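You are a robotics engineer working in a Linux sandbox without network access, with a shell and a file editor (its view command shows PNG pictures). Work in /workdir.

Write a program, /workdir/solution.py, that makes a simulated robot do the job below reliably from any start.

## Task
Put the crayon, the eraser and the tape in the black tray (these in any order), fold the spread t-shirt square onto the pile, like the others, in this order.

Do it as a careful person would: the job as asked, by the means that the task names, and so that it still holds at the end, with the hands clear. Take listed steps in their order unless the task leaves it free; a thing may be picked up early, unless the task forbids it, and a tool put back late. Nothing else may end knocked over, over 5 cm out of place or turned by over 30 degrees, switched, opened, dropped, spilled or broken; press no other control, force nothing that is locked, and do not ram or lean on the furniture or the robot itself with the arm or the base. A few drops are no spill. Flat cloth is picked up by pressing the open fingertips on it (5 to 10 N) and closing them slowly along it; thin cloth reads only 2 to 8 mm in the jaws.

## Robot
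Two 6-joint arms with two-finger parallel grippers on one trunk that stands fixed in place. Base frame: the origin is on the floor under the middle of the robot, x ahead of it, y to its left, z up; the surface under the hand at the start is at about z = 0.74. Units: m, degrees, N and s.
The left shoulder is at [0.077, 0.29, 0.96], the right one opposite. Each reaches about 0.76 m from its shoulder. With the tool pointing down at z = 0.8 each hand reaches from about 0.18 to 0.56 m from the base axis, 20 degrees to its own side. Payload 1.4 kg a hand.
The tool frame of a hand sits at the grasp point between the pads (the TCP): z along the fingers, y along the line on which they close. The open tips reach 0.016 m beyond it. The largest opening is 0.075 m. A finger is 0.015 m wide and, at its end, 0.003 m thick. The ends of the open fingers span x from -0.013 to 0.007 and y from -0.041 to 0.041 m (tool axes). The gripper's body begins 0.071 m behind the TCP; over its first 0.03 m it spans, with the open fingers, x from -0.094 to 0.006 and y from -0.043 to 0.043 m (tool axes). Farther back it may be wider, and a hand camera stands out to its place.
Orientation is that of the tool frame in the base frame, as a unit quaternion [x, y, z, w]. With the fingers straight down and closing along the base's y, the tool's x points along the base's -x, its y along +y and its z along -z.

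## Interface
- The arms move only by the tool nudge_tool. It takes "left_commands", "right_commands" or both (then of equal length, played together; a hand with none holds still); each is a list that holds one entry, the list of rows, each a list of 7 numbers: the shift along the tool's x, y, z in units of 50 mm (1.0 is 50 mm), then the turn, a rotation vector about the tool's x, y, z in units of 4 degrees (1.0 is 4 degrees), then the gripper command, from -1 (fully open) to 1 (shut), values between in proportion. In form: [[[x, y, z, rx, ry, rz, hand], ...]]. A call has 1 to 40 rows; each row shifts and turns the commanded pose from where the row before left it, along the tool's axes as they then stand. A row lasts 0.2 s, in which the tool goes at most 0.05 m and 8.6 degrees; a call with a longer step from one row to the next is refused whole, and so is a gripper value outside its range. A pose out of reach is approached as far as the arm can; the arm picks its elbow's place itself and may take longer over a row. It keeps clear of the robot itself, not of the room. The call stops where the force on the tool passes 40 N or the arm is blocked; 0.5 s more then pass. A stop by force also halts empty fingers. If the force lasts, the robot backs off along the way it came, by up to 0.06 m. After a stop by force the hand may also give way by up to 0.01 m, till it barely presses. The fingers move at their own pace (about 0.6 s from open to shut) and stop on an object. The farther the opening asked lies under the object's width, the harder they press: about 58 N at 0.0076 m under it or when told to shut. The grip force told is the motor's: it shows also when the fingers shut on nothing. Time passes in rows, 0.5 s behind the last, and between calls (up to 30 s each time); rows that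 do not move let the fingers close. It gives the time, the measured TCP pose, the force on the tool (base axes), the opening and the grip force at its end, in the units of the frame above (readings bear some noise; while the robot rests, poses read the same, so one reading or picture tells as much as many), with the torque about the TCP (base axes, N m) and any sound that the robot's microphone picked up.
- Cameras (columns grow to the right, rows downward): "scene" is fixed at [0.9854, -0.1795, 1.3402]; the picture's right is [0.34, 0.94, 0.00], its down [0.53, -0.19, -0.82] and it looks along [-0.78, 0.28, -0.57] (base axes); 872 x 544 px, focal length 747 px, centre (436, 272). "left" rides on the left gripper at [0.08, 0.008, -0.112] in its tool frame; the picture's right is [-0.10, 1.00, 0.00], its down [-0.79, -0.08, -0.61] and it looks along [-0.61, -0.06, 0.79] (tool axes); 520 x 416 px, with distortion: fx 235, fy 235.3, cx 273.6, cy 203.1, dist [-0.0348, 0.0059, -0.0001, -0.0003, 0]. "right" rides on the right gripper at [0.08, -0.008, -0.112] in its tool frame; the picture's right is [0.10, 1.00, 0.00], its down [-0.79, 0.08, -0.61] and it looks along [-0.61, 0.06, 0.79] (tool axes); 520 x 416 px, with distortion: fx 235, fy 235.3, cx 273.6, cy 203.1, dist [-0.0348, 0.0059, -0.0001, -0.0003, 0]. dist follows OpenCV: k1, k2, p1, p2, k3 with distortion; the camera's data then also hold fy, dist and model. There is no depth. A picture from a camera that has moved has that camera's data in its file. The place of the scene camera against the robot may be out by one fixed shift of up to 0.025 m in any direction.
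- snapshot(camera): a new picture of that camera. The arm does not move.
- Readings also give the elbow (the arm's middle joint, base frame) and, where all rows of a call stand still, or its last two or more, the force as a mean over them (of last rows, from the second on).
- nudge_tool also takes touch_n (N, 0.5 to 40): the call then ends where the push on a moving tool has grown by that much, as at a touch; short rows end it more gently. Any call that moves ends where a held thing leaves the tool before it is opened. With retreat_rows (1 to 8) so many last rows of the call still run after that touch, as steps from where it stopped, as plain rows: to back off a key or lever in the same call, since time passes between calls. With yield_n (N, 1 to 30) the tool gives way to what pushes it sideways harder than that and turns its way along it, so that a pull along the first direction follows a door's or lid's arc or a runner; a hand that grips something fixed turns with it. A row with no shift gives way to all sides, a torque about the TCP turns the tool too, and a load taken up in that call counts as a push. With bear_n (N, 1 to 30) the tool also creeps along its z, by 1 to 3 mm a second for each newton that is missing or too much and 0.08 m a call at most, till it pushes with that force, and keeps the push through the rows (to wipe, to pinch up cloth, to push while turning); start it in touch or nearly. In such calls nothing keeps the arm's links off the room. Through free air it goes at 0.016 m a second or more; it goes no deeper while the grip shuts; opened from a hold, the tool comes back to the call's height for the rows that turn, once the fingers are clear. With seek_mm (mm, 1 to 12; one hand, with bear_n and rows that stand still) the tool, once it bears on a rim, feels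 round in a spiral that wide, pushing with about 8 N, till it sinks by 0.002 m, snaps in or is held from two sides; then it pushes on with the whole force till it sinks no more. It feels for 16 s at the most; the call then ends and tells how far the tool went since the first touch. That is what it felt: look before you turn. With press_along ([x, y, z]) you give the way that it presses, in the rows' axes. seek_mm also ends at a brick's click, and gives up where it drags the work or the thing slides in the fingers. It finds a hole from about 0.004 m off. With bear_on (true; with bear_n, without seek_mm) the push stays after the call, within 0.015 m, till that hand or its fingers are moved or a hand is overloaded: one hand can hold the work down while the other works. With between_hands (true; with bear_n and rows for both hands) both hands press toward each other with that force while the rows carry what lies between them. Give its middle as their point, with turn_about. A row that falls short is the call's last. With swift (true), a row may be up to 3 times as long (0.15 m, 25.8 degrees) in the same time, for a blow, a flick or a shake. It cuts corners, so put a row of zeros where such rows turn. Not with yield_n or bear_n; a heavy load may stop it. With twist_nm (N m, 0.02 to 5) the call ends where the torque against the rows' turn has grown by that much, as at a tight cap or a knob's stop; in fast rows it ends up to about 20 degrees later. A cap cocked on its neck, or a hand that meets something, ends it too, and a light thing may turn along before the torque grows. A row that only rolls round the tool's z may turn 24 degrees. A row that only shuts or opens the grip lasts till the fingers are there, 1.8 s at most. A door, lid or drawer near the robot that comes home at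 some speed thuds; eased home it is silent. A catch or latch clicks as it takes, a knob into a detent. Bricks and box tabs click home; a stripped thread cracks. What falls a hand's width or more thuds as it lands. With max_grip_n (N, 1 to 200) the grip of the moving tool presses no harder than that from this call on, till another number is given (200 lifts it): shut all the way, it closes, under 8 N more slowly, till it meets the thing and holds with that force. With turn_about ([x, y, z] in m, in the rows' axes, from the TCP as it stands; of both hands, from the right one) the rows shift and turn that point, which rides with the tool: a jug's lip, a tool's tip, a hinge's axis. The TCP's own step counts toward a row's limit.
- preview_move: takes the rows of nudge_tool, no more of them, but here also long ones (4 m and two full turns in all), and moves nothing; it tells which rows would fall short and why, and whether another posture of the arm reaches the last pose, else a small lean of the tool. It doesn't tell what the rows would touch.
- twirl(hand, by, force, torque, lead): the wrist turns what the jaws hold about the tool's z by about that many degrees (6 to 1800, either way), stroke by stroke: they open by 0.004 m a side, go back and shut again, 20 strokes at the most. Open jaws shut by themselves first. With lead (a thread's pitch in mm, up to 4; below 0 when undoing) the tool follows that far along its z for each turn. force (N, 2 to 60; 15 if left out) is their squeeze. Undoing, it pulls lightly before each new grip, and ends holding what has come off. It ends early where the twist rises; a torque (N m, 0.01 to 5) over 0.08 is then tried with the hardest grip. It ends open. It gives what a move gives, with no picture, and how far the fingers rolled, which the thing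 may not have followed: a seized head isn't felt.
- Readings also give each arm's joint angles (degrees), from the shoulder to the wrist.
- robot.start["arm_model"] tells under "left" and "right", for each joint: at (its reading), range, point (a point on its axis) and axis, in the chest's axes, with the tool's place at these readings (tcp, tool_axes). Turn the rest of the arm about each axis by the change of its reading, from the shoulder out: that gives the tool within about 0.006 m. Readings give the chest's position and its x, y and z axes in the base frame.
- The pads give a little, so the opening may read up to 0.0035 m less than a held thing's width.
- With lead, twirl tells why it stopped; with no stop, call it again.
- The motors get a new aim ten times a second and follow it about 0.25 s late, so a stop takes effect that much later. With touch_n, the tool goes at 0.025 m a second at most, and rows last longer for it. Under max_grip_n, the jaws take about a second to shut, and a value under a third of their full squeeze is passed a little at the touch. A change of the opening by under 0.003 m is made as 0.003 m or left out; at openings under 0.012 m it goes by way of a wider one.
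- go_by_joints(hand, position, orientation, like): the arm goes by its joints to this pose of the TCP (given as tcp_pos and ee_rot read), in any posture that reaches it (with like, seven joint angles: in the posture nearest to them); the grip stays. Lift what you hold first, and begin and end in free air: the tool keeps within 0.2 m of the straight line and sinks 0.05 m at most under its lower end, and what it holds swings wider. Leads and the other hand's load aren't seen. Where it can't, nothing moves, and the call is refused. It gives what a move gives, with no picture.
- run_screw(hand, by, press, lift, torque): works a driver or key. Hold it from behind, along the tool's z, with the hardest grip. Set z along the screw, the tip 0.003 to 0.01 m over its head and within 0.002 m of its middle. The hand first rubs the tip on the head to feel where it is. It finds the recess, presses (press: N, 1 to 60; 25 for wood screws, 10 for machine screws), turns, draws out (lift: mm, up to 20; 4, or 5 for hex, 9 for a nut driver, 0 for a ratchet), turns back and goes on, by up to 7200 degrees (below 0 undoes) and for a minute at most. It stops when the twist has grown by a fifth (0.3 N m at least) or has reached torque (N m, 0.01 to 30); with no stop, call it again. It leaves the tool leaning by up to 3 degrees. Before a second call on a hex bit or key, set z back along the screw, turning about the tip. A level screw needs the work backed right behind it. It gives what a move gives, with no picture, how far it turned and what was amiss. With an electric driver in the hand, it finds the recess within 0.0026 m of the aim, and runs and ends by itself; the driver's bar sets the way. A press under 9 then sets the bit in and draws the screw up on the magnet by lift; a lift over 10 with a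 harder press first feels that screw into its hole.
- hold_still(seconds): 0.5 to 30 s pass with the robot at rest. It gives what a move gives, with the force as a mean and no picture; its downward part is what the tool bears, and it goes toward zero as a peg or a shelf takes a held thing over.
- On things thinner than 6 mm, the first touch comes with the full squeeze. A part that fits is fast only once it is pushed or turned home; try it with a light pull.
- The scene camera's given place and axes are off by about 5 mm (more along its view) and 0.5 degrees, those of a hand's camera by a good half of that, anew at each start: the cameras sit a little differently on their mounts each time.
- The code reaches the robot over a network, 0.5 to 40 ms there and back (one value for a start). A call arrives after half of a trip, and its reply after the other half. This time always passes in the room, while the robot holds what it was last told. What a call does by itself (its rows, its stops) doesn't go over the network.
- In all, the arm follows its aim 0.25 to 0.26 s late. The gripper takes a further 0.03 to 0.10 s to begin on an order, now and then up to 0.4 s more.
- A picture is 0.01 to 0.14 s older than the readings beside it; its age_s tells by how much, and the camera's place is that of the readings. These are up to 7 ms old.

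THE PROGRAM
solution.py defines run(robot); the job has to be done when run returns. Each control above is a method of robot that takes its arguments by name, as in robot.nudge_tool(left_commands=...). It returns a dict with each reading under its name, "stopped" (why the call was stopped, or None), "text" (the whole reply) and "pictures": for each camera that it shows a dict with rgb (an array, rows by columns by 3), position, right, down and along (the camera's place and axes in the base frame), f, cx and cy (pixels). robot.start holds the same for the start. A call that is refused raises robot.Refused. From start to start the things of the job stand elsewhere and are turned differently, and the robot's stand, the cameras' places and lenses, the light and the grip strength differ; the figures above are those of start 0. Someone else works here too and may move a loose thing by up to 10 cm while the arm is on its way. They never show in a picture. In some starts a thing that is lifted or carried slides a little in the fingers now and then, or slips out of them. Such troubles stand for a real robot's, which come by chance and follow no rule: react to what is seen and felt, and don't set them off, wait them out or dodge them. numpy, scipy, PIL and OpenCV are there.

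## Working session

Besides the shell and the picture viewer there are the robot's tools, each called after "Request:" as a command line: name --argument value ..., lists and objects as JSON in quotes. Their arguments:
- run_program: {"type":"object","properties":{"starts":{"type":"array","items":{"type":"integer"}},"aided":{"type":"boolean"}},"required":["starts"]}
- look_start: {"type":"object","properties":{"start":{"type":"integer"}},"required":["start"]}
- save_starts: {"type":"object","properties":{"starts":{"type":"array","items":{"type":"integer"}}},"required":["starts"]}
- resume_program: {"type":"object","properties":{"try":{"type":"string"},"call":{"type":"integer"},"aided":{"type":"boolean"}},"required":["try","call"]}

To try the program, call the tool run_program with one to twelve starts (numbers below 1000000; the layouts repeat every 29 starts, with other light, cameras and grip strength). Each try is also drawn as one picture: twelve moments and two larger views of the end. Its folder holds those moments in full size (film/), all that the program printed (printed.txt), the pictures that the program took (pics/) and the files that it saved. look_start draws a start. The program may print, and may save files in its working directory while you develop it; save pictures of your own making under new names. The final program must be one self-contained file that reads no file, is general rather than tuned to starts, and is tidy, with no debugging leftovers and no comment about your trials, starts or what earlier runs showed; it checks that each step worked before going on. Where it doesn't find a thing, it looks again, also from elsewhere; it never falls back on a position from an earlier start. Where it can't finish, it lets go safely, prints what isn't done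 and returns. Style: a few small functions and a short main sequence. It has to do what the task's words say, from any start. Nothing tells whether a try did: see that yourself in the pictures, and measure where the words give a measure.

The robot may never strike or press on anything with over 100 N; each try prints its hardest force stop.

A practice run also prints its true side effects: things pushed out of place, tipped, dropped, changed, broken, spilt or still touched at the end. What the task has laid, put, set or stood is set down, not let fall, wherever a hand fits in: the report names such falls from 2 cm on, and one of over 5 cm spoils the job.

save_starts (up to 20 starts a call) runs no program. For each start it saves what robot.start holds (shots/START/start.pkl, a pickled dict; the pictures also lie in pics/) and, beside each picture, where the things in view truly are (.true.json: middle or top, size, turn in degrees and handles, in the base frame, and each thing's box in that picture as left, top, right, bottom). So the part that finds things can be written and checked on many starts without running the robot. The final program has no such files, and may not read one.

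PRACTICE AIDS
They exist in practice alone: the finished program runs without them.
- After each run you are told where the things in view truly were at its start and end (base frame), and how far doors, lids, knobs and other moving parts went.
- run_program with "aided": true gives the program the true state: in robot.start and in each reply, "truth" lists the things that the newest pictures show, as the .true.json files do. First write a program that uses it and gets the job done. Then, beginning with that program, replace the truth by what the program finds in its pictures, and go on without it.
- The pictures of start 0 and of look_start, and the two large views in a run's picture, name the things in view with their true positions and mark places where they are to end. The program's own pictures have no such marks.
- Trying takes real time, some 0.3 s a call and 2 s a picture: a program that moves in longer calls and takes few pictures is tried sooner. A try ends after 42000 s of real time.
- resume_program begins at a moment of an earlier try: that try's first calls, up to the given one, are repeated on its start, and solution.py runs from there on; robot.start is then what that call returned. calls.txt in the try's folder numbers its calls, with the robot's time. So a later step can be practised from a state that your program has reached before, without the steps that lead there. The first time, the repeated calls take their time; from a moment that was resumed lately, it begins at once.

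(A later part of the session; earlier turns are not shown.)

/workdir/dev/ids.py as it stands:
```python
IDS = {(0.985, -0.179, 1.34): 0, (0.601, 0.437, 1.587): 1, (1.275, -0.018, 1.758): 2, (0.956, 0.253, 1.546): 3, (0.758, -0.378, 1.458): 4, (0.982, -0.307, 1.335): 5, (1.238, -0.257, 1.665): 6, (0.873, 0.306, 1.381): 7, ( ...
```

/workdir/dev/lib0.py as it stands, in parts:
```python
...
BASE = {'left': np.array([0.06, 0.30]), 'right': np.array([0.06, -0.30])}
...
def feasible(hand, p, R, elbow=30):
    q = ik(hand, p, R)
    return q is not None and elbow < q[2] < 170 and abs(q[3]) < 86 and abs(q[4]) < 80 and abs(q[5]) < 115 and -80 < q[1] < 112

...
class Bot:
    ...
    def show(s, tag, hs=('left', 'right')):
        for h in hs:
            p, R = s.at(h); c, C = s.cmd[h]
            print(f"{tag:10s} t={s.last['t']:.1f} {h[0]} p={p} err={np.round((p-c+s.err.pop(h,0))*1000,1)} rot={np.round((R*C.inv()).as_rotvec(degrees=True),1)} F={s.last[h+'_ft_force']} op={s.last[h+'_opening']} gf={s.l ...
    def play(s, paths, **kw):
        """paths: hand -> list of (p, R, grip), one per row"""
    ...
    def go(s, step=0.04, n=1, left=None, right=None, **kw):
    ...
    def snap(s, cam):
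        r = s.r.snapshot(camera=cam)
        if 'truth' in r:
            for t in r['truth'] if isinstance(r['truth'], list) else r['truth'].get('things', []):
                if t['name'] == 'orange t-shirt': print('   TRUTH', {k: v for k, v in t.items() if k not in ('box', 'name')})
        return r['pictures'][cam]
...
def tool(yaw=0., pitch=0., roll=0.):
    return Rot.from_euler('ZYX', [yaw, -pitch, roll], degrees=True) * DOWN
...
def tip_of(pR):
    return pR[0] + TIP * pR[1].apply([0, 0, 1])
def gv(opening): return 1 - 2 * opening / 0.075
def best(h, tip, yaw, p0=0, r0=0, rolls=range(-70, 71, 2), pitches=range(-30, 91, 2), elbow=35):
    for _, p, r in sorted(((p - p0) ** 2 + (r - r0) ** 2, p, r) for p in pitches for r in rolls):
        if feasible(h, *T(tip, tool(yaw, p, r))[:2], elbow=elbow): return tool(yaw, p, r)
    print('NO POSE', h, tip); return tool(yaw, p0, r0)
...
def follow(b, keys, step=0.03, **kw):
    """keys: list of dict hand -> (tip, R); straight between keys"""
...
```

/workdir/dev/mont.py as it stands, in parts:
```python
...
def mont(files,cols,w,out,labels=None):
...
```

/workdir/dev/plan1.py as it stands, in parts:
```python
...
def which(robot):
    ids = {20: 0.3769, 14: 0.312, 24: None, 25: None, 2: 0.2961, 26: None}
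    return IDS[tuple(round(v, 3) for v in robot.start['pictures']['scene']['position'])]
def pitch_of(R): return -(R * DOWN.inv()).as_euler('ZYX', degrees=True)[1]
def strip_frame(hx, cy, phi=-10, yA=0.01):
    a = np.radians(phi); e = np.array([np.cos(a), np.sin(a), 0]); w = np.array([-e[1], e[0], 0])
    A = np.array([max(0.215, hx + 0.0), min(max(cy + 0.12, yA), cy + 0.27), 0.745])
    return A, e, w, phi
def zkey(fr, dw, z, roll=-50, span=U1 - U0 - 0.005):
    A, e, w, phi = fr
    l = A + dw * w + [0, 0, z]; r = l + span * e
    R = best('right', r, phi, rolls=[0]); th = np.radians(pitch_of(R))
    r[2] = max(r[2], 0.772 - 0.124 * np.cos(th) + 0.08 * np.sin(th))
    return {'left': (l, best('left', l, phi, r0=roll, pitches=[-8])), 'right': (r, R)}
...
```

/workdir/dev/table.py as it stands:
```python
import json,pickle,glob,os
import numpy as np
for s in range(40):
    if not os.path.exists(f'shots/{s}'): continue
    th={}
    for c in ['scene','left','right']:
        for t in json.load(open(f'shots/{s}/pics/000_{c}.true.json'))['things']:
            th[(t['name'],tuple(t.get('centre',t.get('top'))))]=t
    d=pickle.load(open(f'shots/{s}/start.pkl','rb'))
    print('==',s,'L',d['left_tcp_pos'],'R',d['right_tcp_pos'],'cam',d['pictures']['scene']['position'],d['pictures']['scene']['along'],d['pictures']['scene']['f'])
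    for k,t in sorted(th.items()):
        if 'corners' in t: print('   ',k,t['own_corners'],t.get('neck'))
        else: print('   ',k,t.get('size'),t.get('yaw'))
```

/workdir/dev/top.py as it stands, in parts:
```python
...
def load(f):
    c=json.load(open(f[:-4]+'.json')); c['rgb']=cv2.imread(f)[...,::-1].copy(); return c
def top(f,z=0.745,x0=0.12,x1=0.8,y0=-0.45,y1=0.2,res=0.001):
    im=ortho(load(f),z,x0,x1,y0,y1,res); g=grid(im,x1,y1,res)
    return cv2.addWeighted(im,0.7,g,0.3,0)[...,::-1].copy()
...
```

View /workdir/runs/008_start14/film.png

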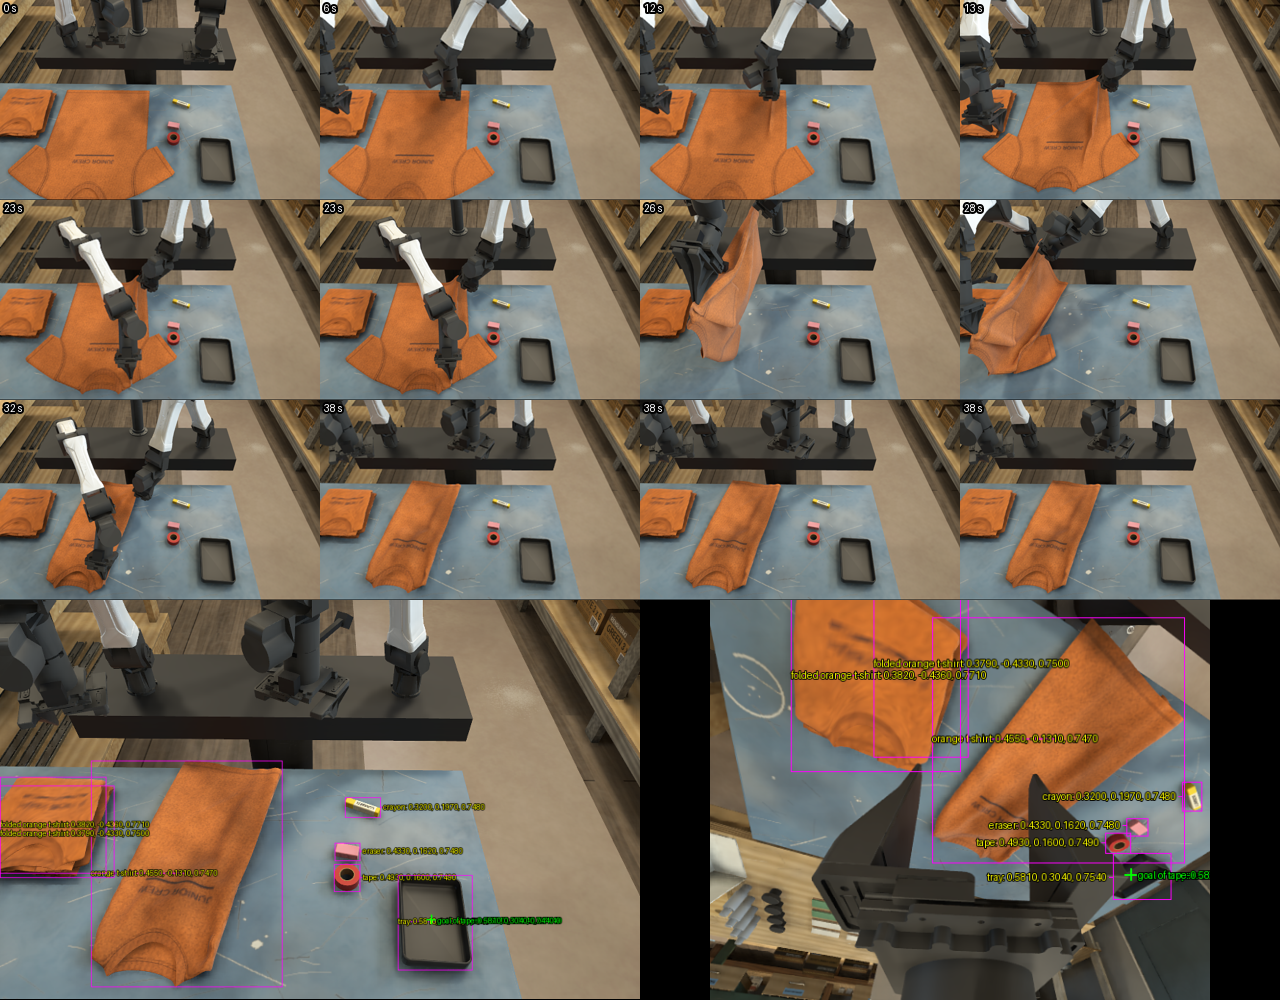

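View /workdir/start0/pics/000_scene.png

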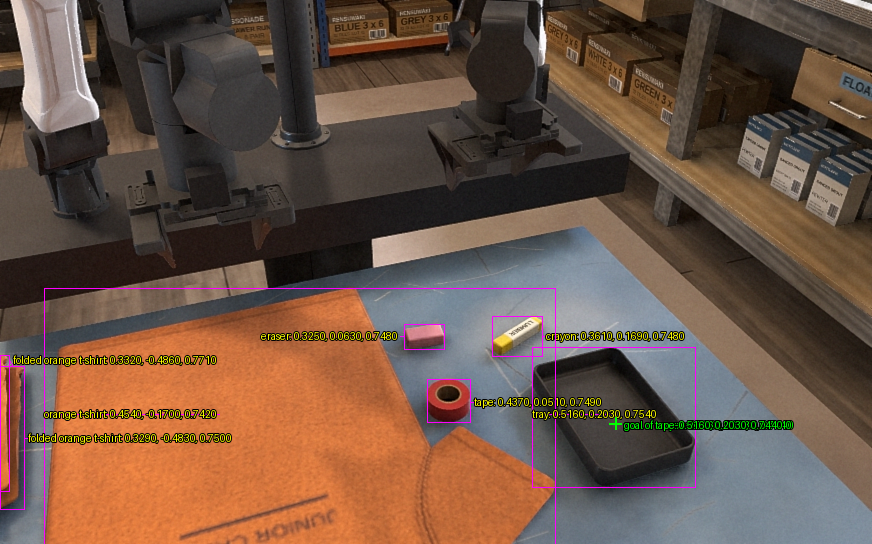

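```bash
cd /workdir && cat runs/008_start14/calls.txt | cut -c1-150; cat runs/008_start14/printed.txt | cut -c1-330; cat shots/14/pics/000_scene.true.json | head -c 4000
```

```text
1 2.6 s nudge_tool
2 4.3 s nudge_tool
3 5.7 s nudge_tool
4 11.6 s nudge_tool
5 11.6 s snapshot
6 13.3 s nudge_tool
7 13.4 s snapshot
8 15.9 s nudge_tool
9 17.1 s nudge_tool
10 23.0 s nudge_tool
11 23.0 s snapshot
12 23.1 s snapshot
13 26.0 s nudge_tool
14 26.0 s snapshot
15 28.4 s nudge_tool
16 28.4 s snapshot
17 31.5 s nudge_tool
18 31.6 s snapshot
19 31.6 s snapshot
20 31.7 s snapshot
21 33.9 s nudge_tool
22 35.0 s nudge_tool
23 37.5 s nudge_tool
24 37.5 s snapshot
25 37.6 s snapshot
26 37.6 s snapshot
wall 1798651500.1575747
0.244 -0.12 (0.03, 'still')
low        t=4.3 l p=[ 0.2698 -0.0115  0.7686] err=[0.8 1.  1.6] rot=[ 0.   0.2 -0.2] F=[0.4, 0.0, 2.1] op=0.03 gf=0.1 stop= wall=11
touch      t=5.7 l p=[ 0.2686 -0.0118  0.7602] err=[0. 0. 0.] rot=[0. 0. 0.] F=[0.4, -0.7, 2.0] op=0.03 gf=0.1 stop=stopped in row 4 (left hand): the force on the tool changed by as much as was asked; the commanded pose now li wall=39
close      t=11.6 l p=[ 0.268  -0.0117  0.7592] err=[-0.6  0.1 -1. ] rot=[-0.1  0.2  0.2] F=[2.1, -0.5, 8.9] op=0.0041 gf=18.0 stop= wall=358
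   TRUTH {'centre': [0.5, -0.117, 0.742], 'corners': [[0.237, -0.291, 0.742], [0.622, -0.392, 0.742], [0.628, 0.155, 0.742], [0.241, 0.045, 0.742]], 'top_z': 0.755, 'own_corners': [[0.241, 0.045, 0.742], [0.237, -0.291, 0.742], [0.622, -0.392, 0.742], [0.628, 0.155, 0.742]], 'lies_open': 1.0, 'neck': [0.725, -0.12, 0.742]}
pull       t=13.3 l p=[0.2181 0.0132 0.7911] err=[ 1.8  0.3 -7. ] rot=[ 0.5 -0.7  0.5] F=[3.0, -1.2, -2.7] op=0.0041 gf=17.4 stop= wall=428
   TRUTH {'centre': [0.449, -0.096, 0.745], 'top_z': 0.792, 'own_corners': [[0.185, 0.043, 0.74], [0.192, -0.272, 0.741], [0.58, -0.366, 0.742], [0.567, 0.173, 0.742]], 'lies_open': 1.0, 'neck': [0.674, -0.091, 0.742]}
shoulder [0.6352 0.0149 0.755 ] 2.568155328116644 44.00000000000001
low        t=15.9 r p=[0.6292 0.0148 0.7673] err=[2.3 0.3 3.7] rot=[ 0.2  0.1 -0. ] F=[2.4, 1.7, 0.6] op=0.03 gf=0.0 stop= wall=508
touch      t=17.1 r p=[0.6306 0.0155 0.7624] err=[0. 0. 0.] rot=[0. 0. 0.] F=[1.3, 0.6, 0.4] op=0.03 gf=0.0 stop=stopped in row 3 (right hand): the force on the tool changed by as much as was asked; the commanded pose now l wall=540
close      t=23.0 r p=[0.6377 0.0179 0.7588] err=[ 7.1  2.4 -3.6] rot=[ 0.7 -2.3 -0.6] F=[0.1, 1.7, 9.4] op=0.0033 gf=17.5 stop= wall=701
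   TRUTH {'centre': [0.456, -0.088, 0.745], 'corners': [[0.199, -0.266, 0.743], [0.587, -0.352, 0.742], [0.573, 0.165, 0.742], [0.19, 0.044, 0.741]], 'top_z': 0.792, 'own_corners': [[0.19, 0.044, 0.741], [0.199, -0.266, 0.743], [0.587, -0.352, 0.742], [0.573, 0.165, 0.742]], 'lies_open': 0.96, 'neck': [0.68, -0.076, 0.742]}
   TRUTH {'centre': [0.456, -0.088, 0.745], 'top_z': 0.792, 'own_corners': [[0.19, 0.044, 0.741], [0.199, -0.266, 0.743], [0.587, -0.352, 0.742], [0.573, 0.165, 0.742]], 'lies_open': 0.96, 'neck': [0.68, -0.076, 0.742]}
frame (array([0.244, 0.01 , 0.745]), array([ 0.9848, -0.1736,  0.    ]), array([0.1736, 0.9848, 0.    ]), -10)
hang       t=26.0 l p=[ 0.2369 -0.0332  1.139 ] err=[-1.1 -2.8 -3.6] rot=[ 1.1 -1.6  1.4] F=[-1.8, 0.5, -2.8] op=0.0041 gf=16.8 stop= wall=766
hang       t=26.0 r p=[ 0.6303 -0.1111  1.1261] err=[ -7.5  -0.9 -13. ] rot=[-0.   0.8  0.1] F=[-7.0, -3.6, -3.8] op=0.0033 gf=17.0 stop= wall=766
   TRUTH {'centre': [0.461, -0.086, 0.988], 'top_z': 1.138, 'own_corners': [[0.205, -0.038, 1.074], [0.202, -0.06, 0.847], [0.583, -0.121, 0.75], [0.596, -0.076, 0.961]], 'lies_open': 0.15, 'neck': [0.675, -0.121, 1.026]}
turn       t=28.4 l p=[ 0.2105 -0.1935  0.9746] err=[ 1.2 -1.9 -1.3] rot=[ 0.9 -0.7  0.8] F=[0.0, 0.7, 0.3] op=0.0041 gf=16.8 stop= wall=812
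turn       t=28.4 r p=[ 0.6122 -0.2744  0.9802] err=[-1.5 -0.9  0.3] rot=[-0.3  0.3 -0.7] F=[-8.3, -0.9, -3.5] op=0.0033 gf=17.5 stop= wall=812
   TRUTH {'centre': [0.438, -0.234, 0.843], 'top_z': 0.975, 'own_corners': [[0.181, -0.193, 0.908], [0.192, -0.151, 0.74], [0.576, -0.125, 0.741], [0.568, -0.242, 0.811]], 'lies_open': 0.29, 'neck': [0.649, -0.287, 0.865]}
down       t=31.5 l p=[0.2459 0.0143 0.7719] err=[-0.6 -1.4  1.6] rot=[-0.  -0.3  0.8] F=[0.3, -0.8, 0.5] op=0.0037 gf=15.6 stop= wall=868
down       t=31.5 r p=[ 0.6451 -0.0649  0.7689] err=[-4.3 -3.4  0.3] rot=[-0.6  0.9 -0.2] F=[-7.9, -4.4, 0.7] op=0.0033 gf=17.5 stop= wall=868
   TRUTH {'centre': [0.455, -0.13, 0.748], 'top_z': 0.771, 'own_corners': [[0.207, -0.029, 0.742], [0.195, -0.135, 0.74], [0.576, -0.12, 0.741], [0.574, -0.174, 0.748]], 'lies_open': 0.57, 'neck': [0.671, -0.166, 0.742]}
   TRUTH {'centre': [0.455, -0.13, 0.748], 'corners': [[0.653, -0.259, 0.751], [0.679, -0.073, 0.751], [0.219, 0.016, 0.766], [0.182, -0.2, 0.746]], 'top_z': 0.771, 'own_corners': [[0.207, -0.029, 0.742], [0.195, -0.135, 0.74], [0.576, -0.12, 0.741], [0.574, -0.174, 0.748]], 'lies_open': 0.58, 'neck': [0.671, -0.166, 0.742]}
   TRUTH {'centre': [0.455, -0.13, 0.748], 'corners': [[0.653, -0.259, 0.751], [0.679, -0.073, 0.751], [0.219, 0.016, 0.766], [0.182, -0.2, 0.746]], 'top_z': 0.771, 'own_corners': [[0.207, -0.029, 0.742], [0.195, -0.135, 0.74], [0.576, -0.12, 0.741], [0.574, -0.174, 0.748]], 'lies_open': 0.58, 'neck': [0.671, -0.166, 0.742]}
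away       t=37.5 l p=[0.2757 0.0989 0.9796] err=[-4.3 -1.1 -0.4] rot=[ 0.3 -0.1  1. ] F=[0.6, -0.2, -1.9] op=0.0747 gf=0.1 stop= wall=919
away       t=37.5 r p=[ 0.3323 -0.2982  1.0001] err=[2.3 1.8 0.1] rot=[-0.6  0.4 -0.9] F=[0.5, -0.3, 0.0] op=0.0747 gf=0.1 stop= wall=919
   TRUTH {'centre': [0.455, -0.131, 0.747], 'top_z': 0.767, 'own_corners': [[0.208, -0.031, 0.742], [0.195, -0.135, 0.74], [0.576, -0.12, 0.741], [0.574, -0.175, 0.746]], 'lies_open': 0.58, 'neck': [0.67, -0.17, 0.742]}
   TRUTH {'centre': [0.455, -0.131, 0.747], 'corners': [[0.651, -0.261, 0.751], [0.671, -0.064, 0.748], [0.222, 0.023, 0.748], [0.182, -0.2, 0.745]], 'top_z': 0.767, 'own_corners': [[0.208, -0.031, 0.742], [0.195, -0.135, 0.74], [0.576, -0.12, 0.741], [0.574, -0.175, 0.746]], 'lies_open': 0.58, 'neck': [0.67, -0.17, 0.742]}
   TRUTH {'centre': [0.455, -0.131, 0.747], 'corners': [[0.651, -0.261, 0.751], [0.671, -0.064, 0.748], [0.222, 0.023, 0.748], [0.182, -0.2, 0.745]], 'top_z': 0.767, 'own_corners': [[0.208, -0.031, 0.742], [0.195, -0.135, 0.74], [0.576, -0.12, 0.741], [0.574, -0.175, 0.746]], 'lies_open': 0.58, 'neck': [0.67, -0.17, 0.742]}
wall 1798652422.5650406
{"time_s": 0.0, "things": [{"name": "crayon", "centre": [0.32, 0.197, 0.748], "size": [0.075, 0.016, 0.016], "yaw": -114.0, "tilt": 0, "foot_top_z": [0.74, 0.756], "box": [470, 269, 518, 296]}, {"name": "black tray", "top": [0.581, 0.304, 0.744], "size": [0.1, 0.15], "yaw": -93.0}, {"name": "eraser", "centre": [0.433, 0.162, 0.748], "size": [0.045, 0.024, 0.016], "yaw": -102.0, "tilt": 0, "foot_top_z": [0.74, 0.756], "box": [456, 331, 490, 355]}, {"name": "tape", "centre": [0.493, 0.16, 0.749], "size": [0.047, 0.047, 0.019], "yaw": -88.0, "tilt": 0, "foot_top_z": [0.74, 0.759], "box": [455, 360, 490, 397]}, {"name": "orange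 t-shirt", "centre": [0.504, -0.12, 0.742], "corners": [[0.244, -0.302, 0.743], [0.631, -0.395, 0.743], [0.631, 0.154, 0.743], [0.244, 0.062, 0.742]], "top_z": 0.747, "own_corners": [[0.244, 0.062, 0.742], [0.244, -0.302, 0.743], [0.631, -0.395, 0.743], [0.631, 0.154, 0.743]], "lies_open": 1.0, "neck": [0.728, -0.12, 0.742], "box": [21, 244, 476, 544]}, {"name": "tray", "centre": [0.581, 0.304, 0.754], "size": [0.11, 0.16, 0.028], "yaw": -93.0, "tilt": 0, "foot_top_z": [0.74, 0.768], "box": [542, 375, 643, 504]}]}
```

```bash
cd /workdir && python3 dev/table.py | cut -c1-200 | head -42; cat dev/mont.py dev/ortho.py dev/top.py; grep -h -E "touch|close" runs/008_start20/printed.txt runs/008_start25/printed.txt | cut -c1-170
```

```text
== 0 L [0.308, 0.1316, 0.9524] R [0.3608, -0.1603, 0.9526] cam [ 0.9854 -0.1795  1.3402] [-0.7754  0.2769 -0.5675] 747.3
    ('black tray', (0.516, 0.203, 0.744)) [0.1, 0.15] -91.0
    ('crayon', (0.361, 0.169, 0.748)) [0.075, 0.016, 0.016] -68.0
    ('eraser', (0.325, 0.063, 0.748)) [0.045, 0.024, 0.016] -96.0
    ('folded orange t-shirt', (0.329, -0.483, 0.75)) [0.215, 0.244, 0.021] -91.0
    ('folded orange t-shirt', (0.332, -0.486, 0.771)) [0.215, 0.244, 0.021] -89.0
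    ('orange t-shirt', (0.454, -0.17, 0.742)) [[0.194, 0.012, 0.742], [0.194, -0.352, 0.743], [0.581, -0.445, 0.743], [0.581, 0.104, 0.743]] [0.678, -0.17, 0.742]
    ('tape', (0.437, 0.051, 0.749)) [0.047, 0.047, 0.019] -114.0
    ('tray', (0.516, 0.203, 0.754)) [0.11, 0.16, 0.028] -91.0
== 1 L [0.3573, 0.1669, 0.9527] R [0.2582, -0.0866, 1.0072] cam [0.601  0.4368 1.587 ] [-0.2876 -0.3966 -0.8718] 608.5
    ('black tray', (0.484, 0.238, 0.744)) [0.1, 0.15] -89.0
    ('crayon', (0.198, 0.061, 0.748)) [0.075, 0.016, 0.016] -98.0
    ('eraser', (0.331, 0.209, 0.748)) [0.045, 0.024, 0.016] 115.0
    ('orange t-shirt', (0.454, -0.17, 0.742)) [[0.194, 0.012, 0.742], [0.194, -0.352, 0.743], [0.581, -0.445, 0.743], [0.581, 0.104, 0.743]] [0.678, -0.17, 0.742]
    ('tape', (0.434, 0.126, 0.749)) [0.047, 0.047, 0.019] -74.0
    ('tray', (0.484, 0.238, 0.754)) [0.11, 0.16, 0.028] -89.0
== 2 L [0.2961, 0.1559, 0.976] R [0.31, -0.1272, 0.9858] cam [ 1.2748 -0.0179  1.7577] [-0.6769  0.0687 -0.7328] 747.3
    ('black tray', (0.622, 0.237, 0.744)) [0.1, 0.15] -59.0
    ('crayon', (0.397, 0.247, 0.748)) [0.075, 0.016, 0.016] -67.0
    ('eraser', (0.427, 0.073, 0.748)) [0.045, 0.024, 0.016] -82.0
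    ('folded orange t-shirt', (0.379, -0.483, 0.75)) [0.215, 0.244, 0.021] -91.0
    ('folded orange t-shirt', (0.382, -0.486, 0.771)) [0.215, 0.244, 0.021] -89.0
    ('orange t-shirt', (0.504, -0.17, 0.742)) [[0.244, 0.012, 0.742], [0.244, -0.352, 0.743], [0.631, -0.445, 0.743], [0.631, 0.104, 0.743]] [0.728, -0.17, 0.742]
    ('tape', (0.501, 0.099, 0.749)) [0.047, 0.047, 0.019] -68.0
    ('tray', (0.622, 0.237, 0.754)) [0.11, 0.16, 0.028] -59.0
== 3 L [0.2803, 0.2794, 1.0067] R [0.2724, -0.0323, 0.9525] cam [0.9564 0.2534 1.5458] [-0.5903 -0.1512 -0.7929] 577.9
    ('black tray', (0.601, 0.337, 0.744)) [0.1, 0.15] -87.0
    ('crayon', (0.444, 0.253, 0.748)) [0.075, 0.016, 0.016] -62.0
    ('eraser', (0.284, 0.27, 0.748)) [0.045, 0.024, 0.016] -165.0
    ('folded orange t-shirt', (0.379, -0.383, 0.75)) [0.215, 0.244, 0.021] -91.0
    ('folded orange t-shirt', (0.382, -0.386, 0.771)) [0.215, 0.244, 0.021] -89.0
    ('orange t-shirt', (0.504, -0.07, 0.742)) [[0.244, 0.112, 0.742], [0.244, -0.252, 0.743], [0.631, -0.345, 0.743], [0.631, 0.204, 0.743]] [0.728, -0.07, 0.742]
    ('tape', (0.521, 0.226, 0.749)) [0.047, 0.047, 0.019] -116.0
    ('tray', (0.601, 0.337, 0.754)) [0.11, 0.16, 0.028] -87.0
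== 4 L [0.3347, 0.209, 0.9526] R [0.2663, -0.0633, 1.0115] cam [ 0.7579 -0.3782  1.4581] [-0.4725  0.5152 -0.7151] 734.7
    ('black tray', (0.508, 0.267, 0.744)) [0.1, 0.15] -81.0
    ('crayon', (0.344, 0.127, 0.748)) [0.075, 0.016, 0.016] -107.0
    ('eraser', (0.313, 0.224, 0.748)) [0.045, 0.024, 0.016] 27.0
    ('orange t-shirt', (0.504, -0.12, 0.742)) [[0.244, 0.062, 0.742], [0.244, -0.302, 0.743], [0.631, -0.394, 0.743], [0.631, 0.154, 0.743]] [0.728, -0.12, 0.742]
    ('tape', (0.453, 0.153, 0.749)) [0.047, 0.047, 0.019] -86.0
    ('tray', (0.508, 0.267, 0.754)) [0.11, 0.16, 0.028] -81.0
== 5 L [0.3689, 0.2676, 0.9525] R [0.3264, -0.0758, 0.9526] cam [ 0.9824 -0.3073  1.3351] [-0.6913  0.4615 -0.5559] 747.3
import sys,cv2,numpy as np
def mont(files,cols,w,out,labels=None):
    ims=[]
    for i,f in enumerate(files):
        im=cv2.imread(f) if isinstance(f,str) else f
        h=int(im.shape[0]*w/im.shape[1]); im=cv2.resize(im,(w,h),interpolation=cv2.INTER_AREA if w<im.shape[1] else cv2.INTER_CUBIC)
        lab=labels[i] if labels else (f.split('/')[-1] if isinstance(f,str) else str(i))
        cv2.putText(im,lab,(3,14),0,0.5,(0,255,255),1)
        ims.append(im)
    H=max(i.shape[0] for i in ims)
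    ims=[cv2.copyMakeBorder(i,0,H-i.shape[0],0,0,0) for i in ims]
    while len(ims)%cols: ims.append(np.zeros_like(ims[0]))
    cv2.imwrite(out,np.vstack([np.hstack(ims[i:i+cols]) for i in range(0,len(ims),cols)]))
if __name__=='__main__':
    mont(sys.argv[4:],int(sys.argv[2]),int(sys.argv[3]),sys.argv[1])
import cv2,numpy as np,pickle
def project(cam,P):
    d=P-np.asarray(cam['position'])
    x=d@np.asarray(cam['right']); y=d@np.asarray(cam['down']); z=d@np.asarray(cam['along'])
    z=np.where(z>1e-3,z,np.nan)
    x=x/z;y=y/z
    if cam.get('dist') is not None:
        k1,k2,p1,p2,k3=cam['dist']; r2=x*x+y*y
        r2=np.where(r2<4,r2,np.nan)
        g=1+k1*r2+k2*r2**2+k3*r2**3
        x,y=x*g+2*p1*x*y+p2*(r2+2*x*x), y*g+p1*(r2+2*y*y)+2*p2*x*y
    return cam['f']*x+cam['cx'], cam.get('fy',cam['f'])*y+cam['cy']
def ortho(cam,z=0.742,x0=0.1,x1=0.9,y0=-0.75,y1=0.45,res=0.001):
    xs=np.arange(x1,x0,-res); ys=np.arange(y1,y0,-res)
    X,Y=np.meshgrid(xs,ys,indexing='ij')
    u,v=project(cam,np.dstack([X,Y,np.full_like(X,z)]))
    return cv2.remap(cam['rgb'],np.nan_to_num(u,nan=-9).astype('f4'),np.nan_to_num(v,nan=-9).astype('f4'),cv2.INTER_CUBIC)
def grid(im,x1=0.9,y1=0.45,res=0.001,step=0.1):
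    im=im.copy()
    for x in np.arange(0,1.01,step):
        r=int(round((x1-x)/res)); cv2.line(im,(0,r),(im.shape[1],r),(255,255,255),1); cv2.putText(im,f'{x:.2f}',(2,r-2),0,0.4,(255,255,0),1)
    for y in np.arange(-1,1.01,step):
        c=int(round((y1-y)/res)); cv2.line(im,(c,0),(c,im.shape[0]),(255,255,255),1); cv2.putText(im,f'{y:.2f}',(c+2,12),0,0.4,(255,255,0),1)
    return im
import sys,json,glob; sys.path.insert(0,'dev')
from ortho import *
from mont import mont
def load(f):
    c=json.load(open(f[:-4]+'.json')); c['rgb']=cv2.imread(f)[...,::-1].copy(); return c
def top(f,z=0.745,x0=0.12,x1=0.8,y0=-0.45,y1=0.2,res=0.001):
    im=ortho(load(f),z,x0,x1,y0,y1,res); g=grid(im,x1,y1,res)
    return cv2.addWeighted(im,0.7,g,0.3,0)[...,::-1].copy()
if __name__=='__main__':
    fs=[sorted(glob.glob(d+'/pics/*scene.png'))[-1] for d in sys.argv[1:]]
    mont([top(f) for f in fs],3,600,'dev/m1.png',fs)
touch      t=5.5 l p=[ 0.2185 -0.0109  0.7596] err=[0. 0. 0.] rot=[0. 0. 0.] F=[1.3, -1.2, 2.2] op=0.0399 gf=0.0 stop=stopped in row 4 (left hand): the force on the tool 
close      t=6.8 l p=[ 0.2175 -0.0121  0.7584] err=[-1.  -1.2 -1.2] rot=[-0.3  0.3  0. ] F=[-0.5, 2.1, 9.2] op=0.003 gf=59.2 stop= wall=81
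touch      t=12.0 r p=[ 0.6278 -0.0135  0.7639] err=[0. 0. 0.] rot=[0. 0. 0.] F=[-1.4, -0.2, -0.9] op=0.0399 gf=0.1 stop=stopped in row 2 (right hand): the force on the t
close      t=13.3 r p=[ 0.6282 -0.0141  0.7597] err=[ 0.4 -0.6 -4.2] rot=[-0.1 -0.  -0.1] F=[-4.9, -2.4, 2.0] op=0.0 gf=46.0 stop= wall=349
touch      t=15.3 r p=[ 0.6262 -0.0119  0.7679] err=[ 1.1 -1.4 -7.9] rot=[0. 0. 0.] F=[-2.1, -0.9, 0.1] op=0.0505 gf=0.0 stop=stopped in row 2 (right hand): the force on 
close      t=16.8 r p=[ 0.626  -0.0114  0.7596] err=[-0.2  0.5 -8.3] rot=[-0.1 -0.1 -0. ] F=[-1.2, -0.8, 2.6] op=0.0 gf=41.6 stop= wall=447
touch      t=5.4 l p=[ 0.2681 -0.0629  0.763 ] err=[0. 0. 0.] rot=[0. 0. 0.] F=[1.4, -2.0, 0.0] op=0.03 gf=0.0 stop=stopped in row 4 (left hand): the force on the tool ch
close      t=7.4 l p=[ 0.2684 -0.0665  0.7602] err=[ 0.3 -3.6 -2.8] rot=[-1.   0.1  0.3] F=[1.8, -2.9, 8.4] op=0.003 gf=55.4 stop= wall=104
touch      t=13.3 r p=[ 0.6344 -0.0357  0.755 ] err=[0. 0. 0.] rot=[0. 0. 0.] F=[2.0, 1.0, 0.5] op=0.03 gf=0.0 stop=stopped in row 6 (right hand): the force on the tool c
close      t=15.9 r p=[ 0.6412 -0.0339  0.7512] err=[ 6.8  1.8 -3.8] rot=[ 0.3 -1.6 -0.1] F=[3.3, 1.8, 8.7] op=0.0018 gf=33.5 stop= wall=490Traceback (most recent call last):
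  File "/workdir/dev/table.py", line 12, in <module>
    if 'corners' in t: print('   ',k,t['own_corners'],t.get('neck'))
                       ~~~~~^^^^^^^^^^^^^^^^^^^^^^^^^^^^^^^^^^^^^^^^
BrokenPipeError: [Errno 32] Broken pipe
```

```bash
cd /workdir && cat > dev/cls.py <<'E'
import json,glob
for s in range(29):
    T={}
    for f in glob.glob(f'shots/{s}/pics/*.true.json'):
        for t in json.load(open(f))['things']: T[t['name']]=t
    t=T['orange t-shirt']; print(s,(t['own_corners'][0][0],t['centre'][1]),end=' | ')
E
python3 dev/cls.py; python3 - <<'E'
import sys; sys.path.insert(0,'/workdir/dev')
from top import *
fs=['/workdir/runs/008_start14/pics/'+f for f in sorted(__import__('os').listdir('/workdir/runs/008_start14/pics')) if f.endswith('png')]
print(fs[-3:])
mont([top(fs[-1],z=0.781,x0=0.15,x1=0.6,y0=-0.65,y1=-0.2,res=0.0007), top(fs[-3],z=0.781,x0=0.15,x1=0.6,y0=-0.65,y1=-0.2,res=0.0007)],2,640,'/workdir/dev/m1.png')
E
```

```text
0 (0.194, -0.17) | 1 (0.194, -0.17) | 2 (0.244, -0.17) | 3 (0.244, -0.07) | 4 (0.244, -0.12) | 5 (0.244, -0.12) | 6 (0.194, -0.17) | 7 (0.194, -0.22) | 8 (0.294, -0.17) | 9 (0.294, -0.22) | 10 (0.294, -0.17) | 11 (0.194, -0.12) | 12 (0.244, -0.27) | 13 (0.194, -0.22) | 14 (0.244, -0.12) | 15 (0.194, -0.07) | 16 (0.244, -0.22) | 17 (0.194, -0.22) | 18 (0.294, -0.17) | 19 (0.244, -0.12) | 20 (0.194, -0.12) | 21 (0.244, -0.17) | 22 (0.244, -0.27) | 23 (0.194, -0.17) | 24 (0.194, -0.07) | 25 (0.244, -0.17) | 26 (0.194, -0.07) | 27 (0.294, -0.12) | 28 (0.244, -0.22) | ['/workdir/runs/008_start14/pics/028_scene.png', '/workdir/runs/008_start14/pics/029_left.png', '/workdir/runs/008_start14/pics/030_right.png']
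```

View /workdir/dev/m1.png

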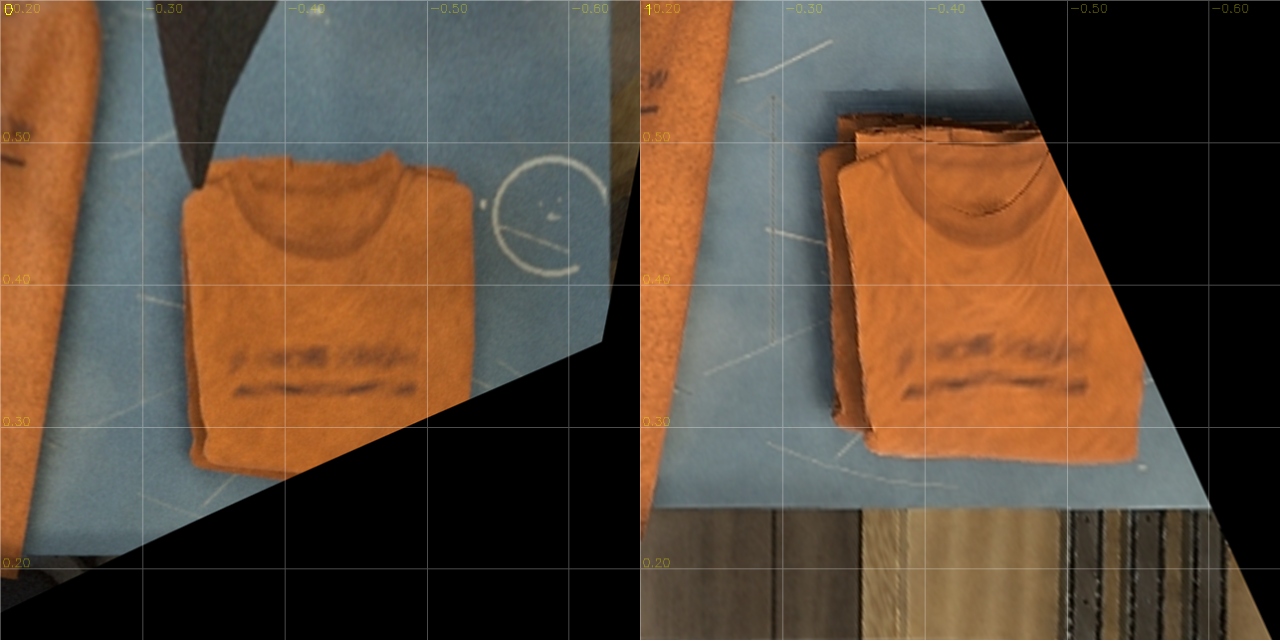

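```bash
cd /workdir && cat > dev/plan2.py <<'E'
import builtins
_LOG = open('log.txt', 'w')
def print(*a, **k): builtins.print(*a, file=_LOG, flush=True)
def unit(v): return np.asarray(v, float) / np.linalg.norm(v)
def P(xy, z): return np.array([xy[0], xy[1], z])
def shirt_truth(b, cam='scene'):
    r = b.r.snapshot(camera=cam)
    for t in r['truth']:
        if t['name'] == 'orange t-shirt':
            print('   TRUTH', {k: v for k, v in t.items() if k not in ('box', 'name')}); return t
def pinch1(b, h, w0, mode=None, force=6, surface=None):
    p0, R = b.cmd[h]
    for k in range(2):
        p = p0 - [0, 0, 0.014]
        b.play({h: [(p0 + (p - p0) * t, R, b.grip[h]) for t in (0.5, 1)]})
        p = b.cmd[h][0]
        b.play({h: [(p, R, b.grip[h])] * 4 + [(p, R, 1)]}, max_grip_n=40, bear_n=force, press_along=[float(v) for v in R.inv().apply([0, 0, -1])])
        b.show('close', [h]); b.cmd[h] = (b.at(h)[0], R)
        if b.last[h + '_opening'] > 0.001: return True
        b.go(**{h: (p0, None, gv(w0 + 0.01))}, n=3); w0 += 0.01; force += 3
    return False
def step1(b, hx, cy, w0, turn=0.215, step=0.03):
    hem = np.array([hx + U0, cy + V, 0.757])
    RL = tool(0, 0)
    b.go(right=T([0.5, -0.33, 0.9], tool(0, 25), gv(w0)), left=T([hem[0], max(hem[1], 0.05), 0.87], RL, gv(w0)))
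    follow(b, [{'left': (hem + [0, 0, 0.04], RL)}, {'left': (hem, RL)}])
    if not pinch1(b, 'left', w0): return False
    need = max(0., hx + U1 - 0.635)
    L = U1 - U0 - 0.12
    gx = max(0.215, hem[0] - need); rest = max(0, need - (hem[0] - gx))
    hgt = max(0.04, np.sqrt(L * L - (L - rest) ** 2) * 0.8)
    follow(b, [{'left': ([gx, hem[1] + 0.3 * need, 0.745 + hgt], tool(0, -8, -40)), 'right': ([0.55, -0.28, 0.87], tool(0, 30))}]); b.show('pull', ['left'])
    t = shirt_truth(b)
    neck, tipL = np.array(t['neck'][:2]), np.array(t['own_corners'][3][:2])
    d = tipL - neck; a = np.arctan2(d[1], d[0]) - np.arctan2(0.274, -0.097)
    c, s = np.cos(a), np.sin(a)
    sh = np.array([*(neck + np.array([[c, -s], [s, c]]) @ [U1 - 0.484 - 0.005, V]), 0.757])
    RR = best('right', sh - [0, 0, .02], np.degrees(a), rolls=[0], elbow=30); print('shoulder', sh, np.degrees(a), pitch_of(RR))
    follow(b, [{'right': (sh + [0, 0, 0.04], RR)}, {'right': (sh, RR)}], step=0.04)
    if not pinch1(b, 'right', w0): return False
    fr = strip_frame(hx, cy); print('frame', fr)
    follow(b, [zkey(fr, -0.05, 0.39)], step=0.035); b.show('hang')
    follow(b, [zkey(fr, -0.06, 0.365), zkey(fr, -0.14, 0.30), zkey(fr, -turn, 0.225, -60)], step=step); b.show('turn')
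    follow(b, [zkey(fr, -0.18, 0.19), zkey(fr, -0.11, 0.115), zkey(fr, -0.06, 0.05, -45), zkey(fr, -0.035, 0.025, -40), zkey(fr, 0, 0.014, -35)], step=step); b.show('down')
    release(b, BASE)
    return True
def release(b, hs, w=0.03):
    b.go(**{h: (None, None, gv(w)) for h in hs})
    b.go(**{h: (b.cmd[h][0] - 0.04 * b.cmd[h][1].apply([0, 0, 1]) + [0, 0, 0.03],) for h in hs}, step=0.03)
def quad(t):
    c = np.array(t['corners'])[:, :2]; c = c[np.argsort(c[:, 0])]
    return c[:2][np.argsort(-c[:2, 1])], c[2:][np.argsort(-c[2:, 1])]
def midline(t, u=0.245):
    hem, sh = quad(t); e = unit(sh.mean(0) - hem.mean(0))
    at = lambda s: hem[s] + (sh[s] - hem[s]) * (u - (hem[s] - hem.mean(0)) @ e) / ((sh[s] - hem[s]) @ e)
    return at(0), at(1), e
def left_pose(tip, p0=35):
    az = np.degrees(np.arctan2(tip[1] - 0.3, tip[0] - 0.06)); yaw = min(az, -68)
    for p in range(p0, 92, 2):
        th = np.radians(p)
        if p > p0 and tip[2] + 0.124 * np.cos(th) - 0.08 * np.sin(th) - 0.02 < 0.755: return None
        if feasible('left', *T(tip, tool(yaw, p))[:2], elbow=27): return tool(yaw, p)
def pair(l, span, a=0., rroll=0):
    """both hands on a fold edge; shifted to the left as far as the left arm needs"""
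    l = np.array(l, float); dy = 0
    while left_pose(l + [0, dy, 0]) is None: dy += 0.004
    l = l + [0, dy, 0]; r = l + span * np.array([np.sin(np.radians(a)), -np.cos(np.radians(a)), 0])
    RR = best('right', r, -90 + a, r0=rroll, pitches=range(-20, 40, 4))
    print('pair', l, r, 'dy', round(dy, 3), pitch_of(left_pose(l)))
    return {'left': (l, left_pose(l)), 'right': (r, RR)}
def two_pinch(b, t, w0, inset=0.018):
    L, Rr, e = midline(t); w = unit(L - Rr); phi = np.degrees(np.arctan2(e[1], e[0]))
    l, r = P(L - inset * w, 0.76), P(Rr + inset * w, 0.76)
    RL, RR = tool(phi - 80, 35), tool(max(phi - 90, -100), 0)
    b.grip = {h: gv(w0) for h in BASE}
    follow(b, [{'left': (l + [0, 0.03, 0.1], RL), 'right': (r + [0, -0.02, 0.1], RR)}, {'left': (l, RL), 'right': (r, RR)}], step=0.04)
    ok = pinch1(b, 'left', w0) and pinch1(b, 'right', w0)
    span = np.linalg.norm((tip_of(b.at('left')) - tip_of(b.at('right')))[:2])
    if ok: follow(b, [{h: (tip_of(b.cmd[h]) + [0, 0, 0.29], b.cmd[h][1]) for h in BASE}], step=0.035); b.show('lifted'); shirt_truth(b)
    return ok, span
LAY = [(0.26, 0.275), (0.235, 0.245), (0.12, 0.145), (0.04, 0.055), (0.015, 0.028), (0, 0.018)]
def lay_two(b, end, span, z, a=0.):
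    e = np.array([np.cos(np.radians(a)), np.sin(np.radians(a))])
    keys = [pair(P(end + s * e, z + h), span, a, rroll=0 if h > 0.1 else 30) for s, h in LAY]
    follow(b, keys[:1]); b.show('start'); shirt_truth(b)
    follow(b, keys[1:], step=0.025); b.show('laid'); shirt_truth(b)
def lay_one(b, end, z):
    keys = [{'right': (P(end + [s, 0], z + h), best('right', P(end + [s, 0], z + h), -90, r0=0 if h > 0.1 else 30, pitches=range(-20, 60, 4)))} for s, h in LAY]
    follow(b, keys[:1]); b.show('start', ['right']); shirt_truth(b)
    follow(b, keys[1:3], step=0.025); shirt_truth(b); b.snap('left')
    follow(b, keys[3:], step=0.025); b.show('laid', ['right']); shirt_truth(b)
def survey(b, pile, left=True):
    g = dict(right=T([pile[0] + 0.08, pile[1] - 0.0, 1.0], tool(0, -15), -1))
    if left: g['left'] = T([0.3, 0.1, 0.95], tool(-60, 20), -1)
    b.go(step=0.045, **g); b.snap('right'); return shirt_truth(b)
E
cat > dev/e6.py <<'E'
def run(robot):
    b = Bot(robot); print('wall', time.time())
    t = [t for t in robot.start['truth'] if t['name'] == 'orange t-shirt'][0]
    hx, cy = t['own_corners'][0][0], t['centre'][1]; pile = np.array([hx + 0.138, cy - 0.316])
    var, w2 = {28: ('C', .04), 6: ('C', .07), 3: ('D', .04), 14: ('D', .05), 20: ('D', .035), 2: ('E1', .04), 7: ('E1', .05), 9: ('E1', .04), 25: ('E2', .04), 24: ('H', .04), 26: ('C', .055), 23: ('E3', .04)}[which(robot)]
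    print(hx, cy, var)
    if not step1(b, hx, cy, 0.033): return
    b.go(left=T([0.36, 0.12, 0.9], tool(-70, 30)), right=T([0.45, -0.3, 0.9], tool(-60, 0)), step=0.045)
    t = shirt_truth(b); b.snap('left')
    near = pile - [0.117, 0]
    if var == 'C':
        L, Rr, e = midline(t); m = P((L + Rr) / 2, 0.76); RR = tool(-98); b.grip['right'] = gv(w2)
        follow(b, [{'right': (m + [0, 0, 0.08], RR)}, {'right': (m, RR)}], step=0.04)
        if not pinch1(b, 'right', w2): return
        follow(b, [{'right': (m + [0, 0, 0.29], RR)}], step=0.035); shirt_truth(b); b.snap('left')
        lay_one(b, near, 0.781); release(b, ['right'])
    else:
        ok, span = two_pinch(b, t, w2)
        if not ok: return
        if var == 'H':
            lay_two(b, np.array([0.27, 0.03]), span, 0.742); release(b, BASE)
            b.go(left=T([0.36, 0.15, 0.9], tool(-70, 30)), right=T([0.36, -0.25, 0.9], tool(-70, 0)), step=0.045)
            t = shirt_truth(b); n, f = quad(t); m = P(n.mean(0) + [0.012, 0], 0.762); RR = tool(-70); b.grip['right'] = gv(0.05)
            follow(b, [{'right': (m + [0, 0, 0.08], RR)}, {'right': (m, RR)}], step=0.04)
            if not pinch1(b, 'right', 0.05): return
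            follow(b, [{'right': (m + [0.15, 0, 0.29], tool(-90))}], step=0.035); shirt_truth(b); b.snap('left')
            lay_one(b, near, 0.781); release(b, ['right'])
        else:
            end = near + [0, span / 2]; a = 0.
            if var in ('E1', 'E3'):
                a = 10.; end = pair(P(end - [0.015, 0], 0.799), span)['left'][0][:2] + [0, 0.01]
            if var == 'E2': end = end + [0.06, 0.053]
            lay_two(b, end, span, 0.781, a)
            if var == 'E2':
                release(b, ['left']); follow(b, [{'right': (P(near - [0, span / 2], 0.802), b.cmd['right'][1])}], step=0.02); release(b, ['right'])
            else: release(b, BASE)
            if var in ('E1', 'E3'):
                t = survey(b, pile); n, f = quad(t); c = np.array(t['centre'][:2]); m = (n[1] + f[1]) / 2
                if var == 'E1':
                    g = P(m + [0.015, 0.012], 0.803); b.grip['right'] = gv(0.05)
                    follow(b, [{'right': (g + [0, 0, 0.05], tool(0))}, {'right': (g, tool(0))}], step=0.04)
                    pinch1(b, 'right', 0.05); b.snap('right'); g = tip_of(b.at('right'))
                    follow(b, [{'right': (P(g[:2], 0.798), tool(0))}, {'right': (P(pile + [0.015, -0.1075 + 0.005], 0.798), tool(0))}], step=0.02)
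                    b.snap('right'); release(b, ['right'])
                else:
                    g = P(c + [0, -0.04], 0.81); RR = tool(-90); b.grip['right'] = -1
                    follow(b, [{'right': (g + [0, 0, 0.05], RR)}, {'right': (g - [0, 0, 0.01], RR)}], step=0.04)
                    p = b.cmd['right'][0]; d = P(pile - c, 0)
                    b.play({'right': [(p, RR, -1)] * 3 + [(p + d * k / 6, RR, -1) for k in range(1, 7)]}, bear_n=3); b.show('slid', ['right'])
                    b.go(right=(b.at('right')[0] + [0, 0, 0.06],))
    t = survey(b, pile); print('pile', pile, 'wall', time.time())
    builtins.print(var, 'pile', pile, t and t['corners'], t and t['top_z'], t and t['neck'])
E
cat dev/lib0.py dev/ids.py dev/plan1.py dev/plan2.py dev/e6.py > solution.py && cd /tmp && python3 - <<'E'
import sys; sys.path.insert(0,'/workdir')
exec(open('/workdir/solution.py').read())
import builtins; print=builtins.print
for hx,cy in [(.244,-.07),(.244,-.12),(.194,-.12),(.244,-.17),(.294,-.22),(.244,-.27)]:
    print(hx,cy); end=np.array([hx+.138-.117,cy-.316+.088])
    for s,h in LAY: k=pair(P(end+[s,0],.781+h),.176,0,0 if h>.1 else 30)
print(tool(-90,0,30).apply([0,0,1]), tool(-90,0,0).apply([1,0,0]))
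E
```

```text
0.244 -0.07
pair [ 0.525 -0.298  1.056] [ 0.525 -0.474  1.056] dy 0 89.0
pair [ 0.5   -0.298  1.026] [ 0.5   -0.474  1.026] dy 0 81.0
pair [ 0.385 -0.298  0.926] [ 0.385 -0.474  0.926] dy 0 52.99999999999999
pair [ 0.305 -0.298  0.836] [ 0.305 -0.474  0.836] dy 0 39.0
pair [ 0.28  -0.298  0.809] [ 0.28  -0.474  0.809] dy 0 37.0
pair [ 0.265 -0.298  0.799] [ 0.265 -0.474  0.799] dy 0 35.0
0.244 -0.12
pair [ 0.525 -0.3    1.056] [ 0.525 -0.476  1.056] dy 0.048 89.0
pair [ 0.5   -0.328  1.026] [ 0.5   -0.504  1.026] dy 0.02 89.0
pair [ 0.385 -0.348  0.926] [ 0.385 -0.524  0.926] dy 0 65.0
pair [ 0.305 -0.348  0.836] [ 0.305 -0.524  0.836] dy 0 51.0
pair [ 0.28  -0.348  0.809] [ 0.28  -0.524  0.809] dy 0 46.99999999999999
pair [ 0.265 -0.348  0.799] [ 0.265 -0.524  0.799] dy 0 46.99999999999999
0.194 -0.12
pair [ 0.475 -0.34   1.056] [ 0.475 -0.516  1.056] dy 0.008 89.0
pair [ 0.45  -0.348  1.026] [ 0.45  -0.524  1.026] dy 0 85.0
pair [ 0.335 -0.348  0.926] [ 0.335 -0.524  0.926] dy 0 58.99999999999999
pair [ 0.255 -0.348  0.836] [ 0.255 -0.524  0.836] dy 0 46.99999999999999
pair [ 0.23  -0.348  0.809] [ 0.23  -0.524  0.809] dy 0 45.00000000000001
pair [ 0.215 -0.348  0.799] [ 0.215 -0.524  0.799] dy 0 43.0
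0.244 -0.17
pair [ 0.525 -0.298  1.056] [ 0.525 -0.474  1.056] dy 0.1 89.0
pair [ 0.5   -0.33   1.026] [ 0.5   -0.506  1.026] dy 0.068 89.0
pair [ 0.385 -0.398  0.926] [ 0.385 -0.574  0.926] dy 0 81.0
pair [ 0.305 -0.398  0.836] [ 0.305 -0.574  0.836] dy 0 65.0
pair [ 0.28  -0.398  0.809] [ 0.28  -0.574  0.809] dy 0 61.0
pair [ 0.265 -0.398  0.799] [ 0.265 -0.574  0.799] dy 0 61.0
0.294 -0.22
pair [ 0.575 -0.248  1.056] [ 0.575 -0.424  1.056] dy 0.2 89.0
pair [ 0.55  -0.284  1.026] [ 0.55  -0.46   1.026] dy 0.164 89.0
pair [ 0.435 -0.388  0.926] [ 0.435 -0.564  0.926] dy 0.06 89.0
pair [ 0.355 -0.412  0.836] [ 0.355 -0.588  0.836] dy 0.036 79.0
pair [ 0.33  -0.4    0.809] [ 0.33  -0.576  0.809] dy 0.048 69.0
pair [ 0.315 -0.396  0.799] [ 0.315 -0.572  0.799] dy 0.052 65.0
0.244 -0.27
pair [ 0.525 -0.298  1.056] [ 0.525 -0.474  1.056] dy 0.2 89.0
pair [ 0.5   -0.33   1.026] [ 0.5   -0.506  1.026] dy 0.168 89.0
pair [ 0.385 -0.414  0.926] [ 0.385 -0.59   0.926] dy 0.084 89.0
pair [ 0.305 -0.43   0.836] [ 0.305 -0.606  0.836] dy 0.068 79.0
pair [ 0.28  -0.418  0.809] [ 0.28  -0.594  0.809] dy 0.08 69.0
pair [ 0.265 -0.414  0.799] [ 0.265 -0.59   0.799] dy 0.084 65.0
[ 0.5    0.    -0.866] [-0.  1.  0.]
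```

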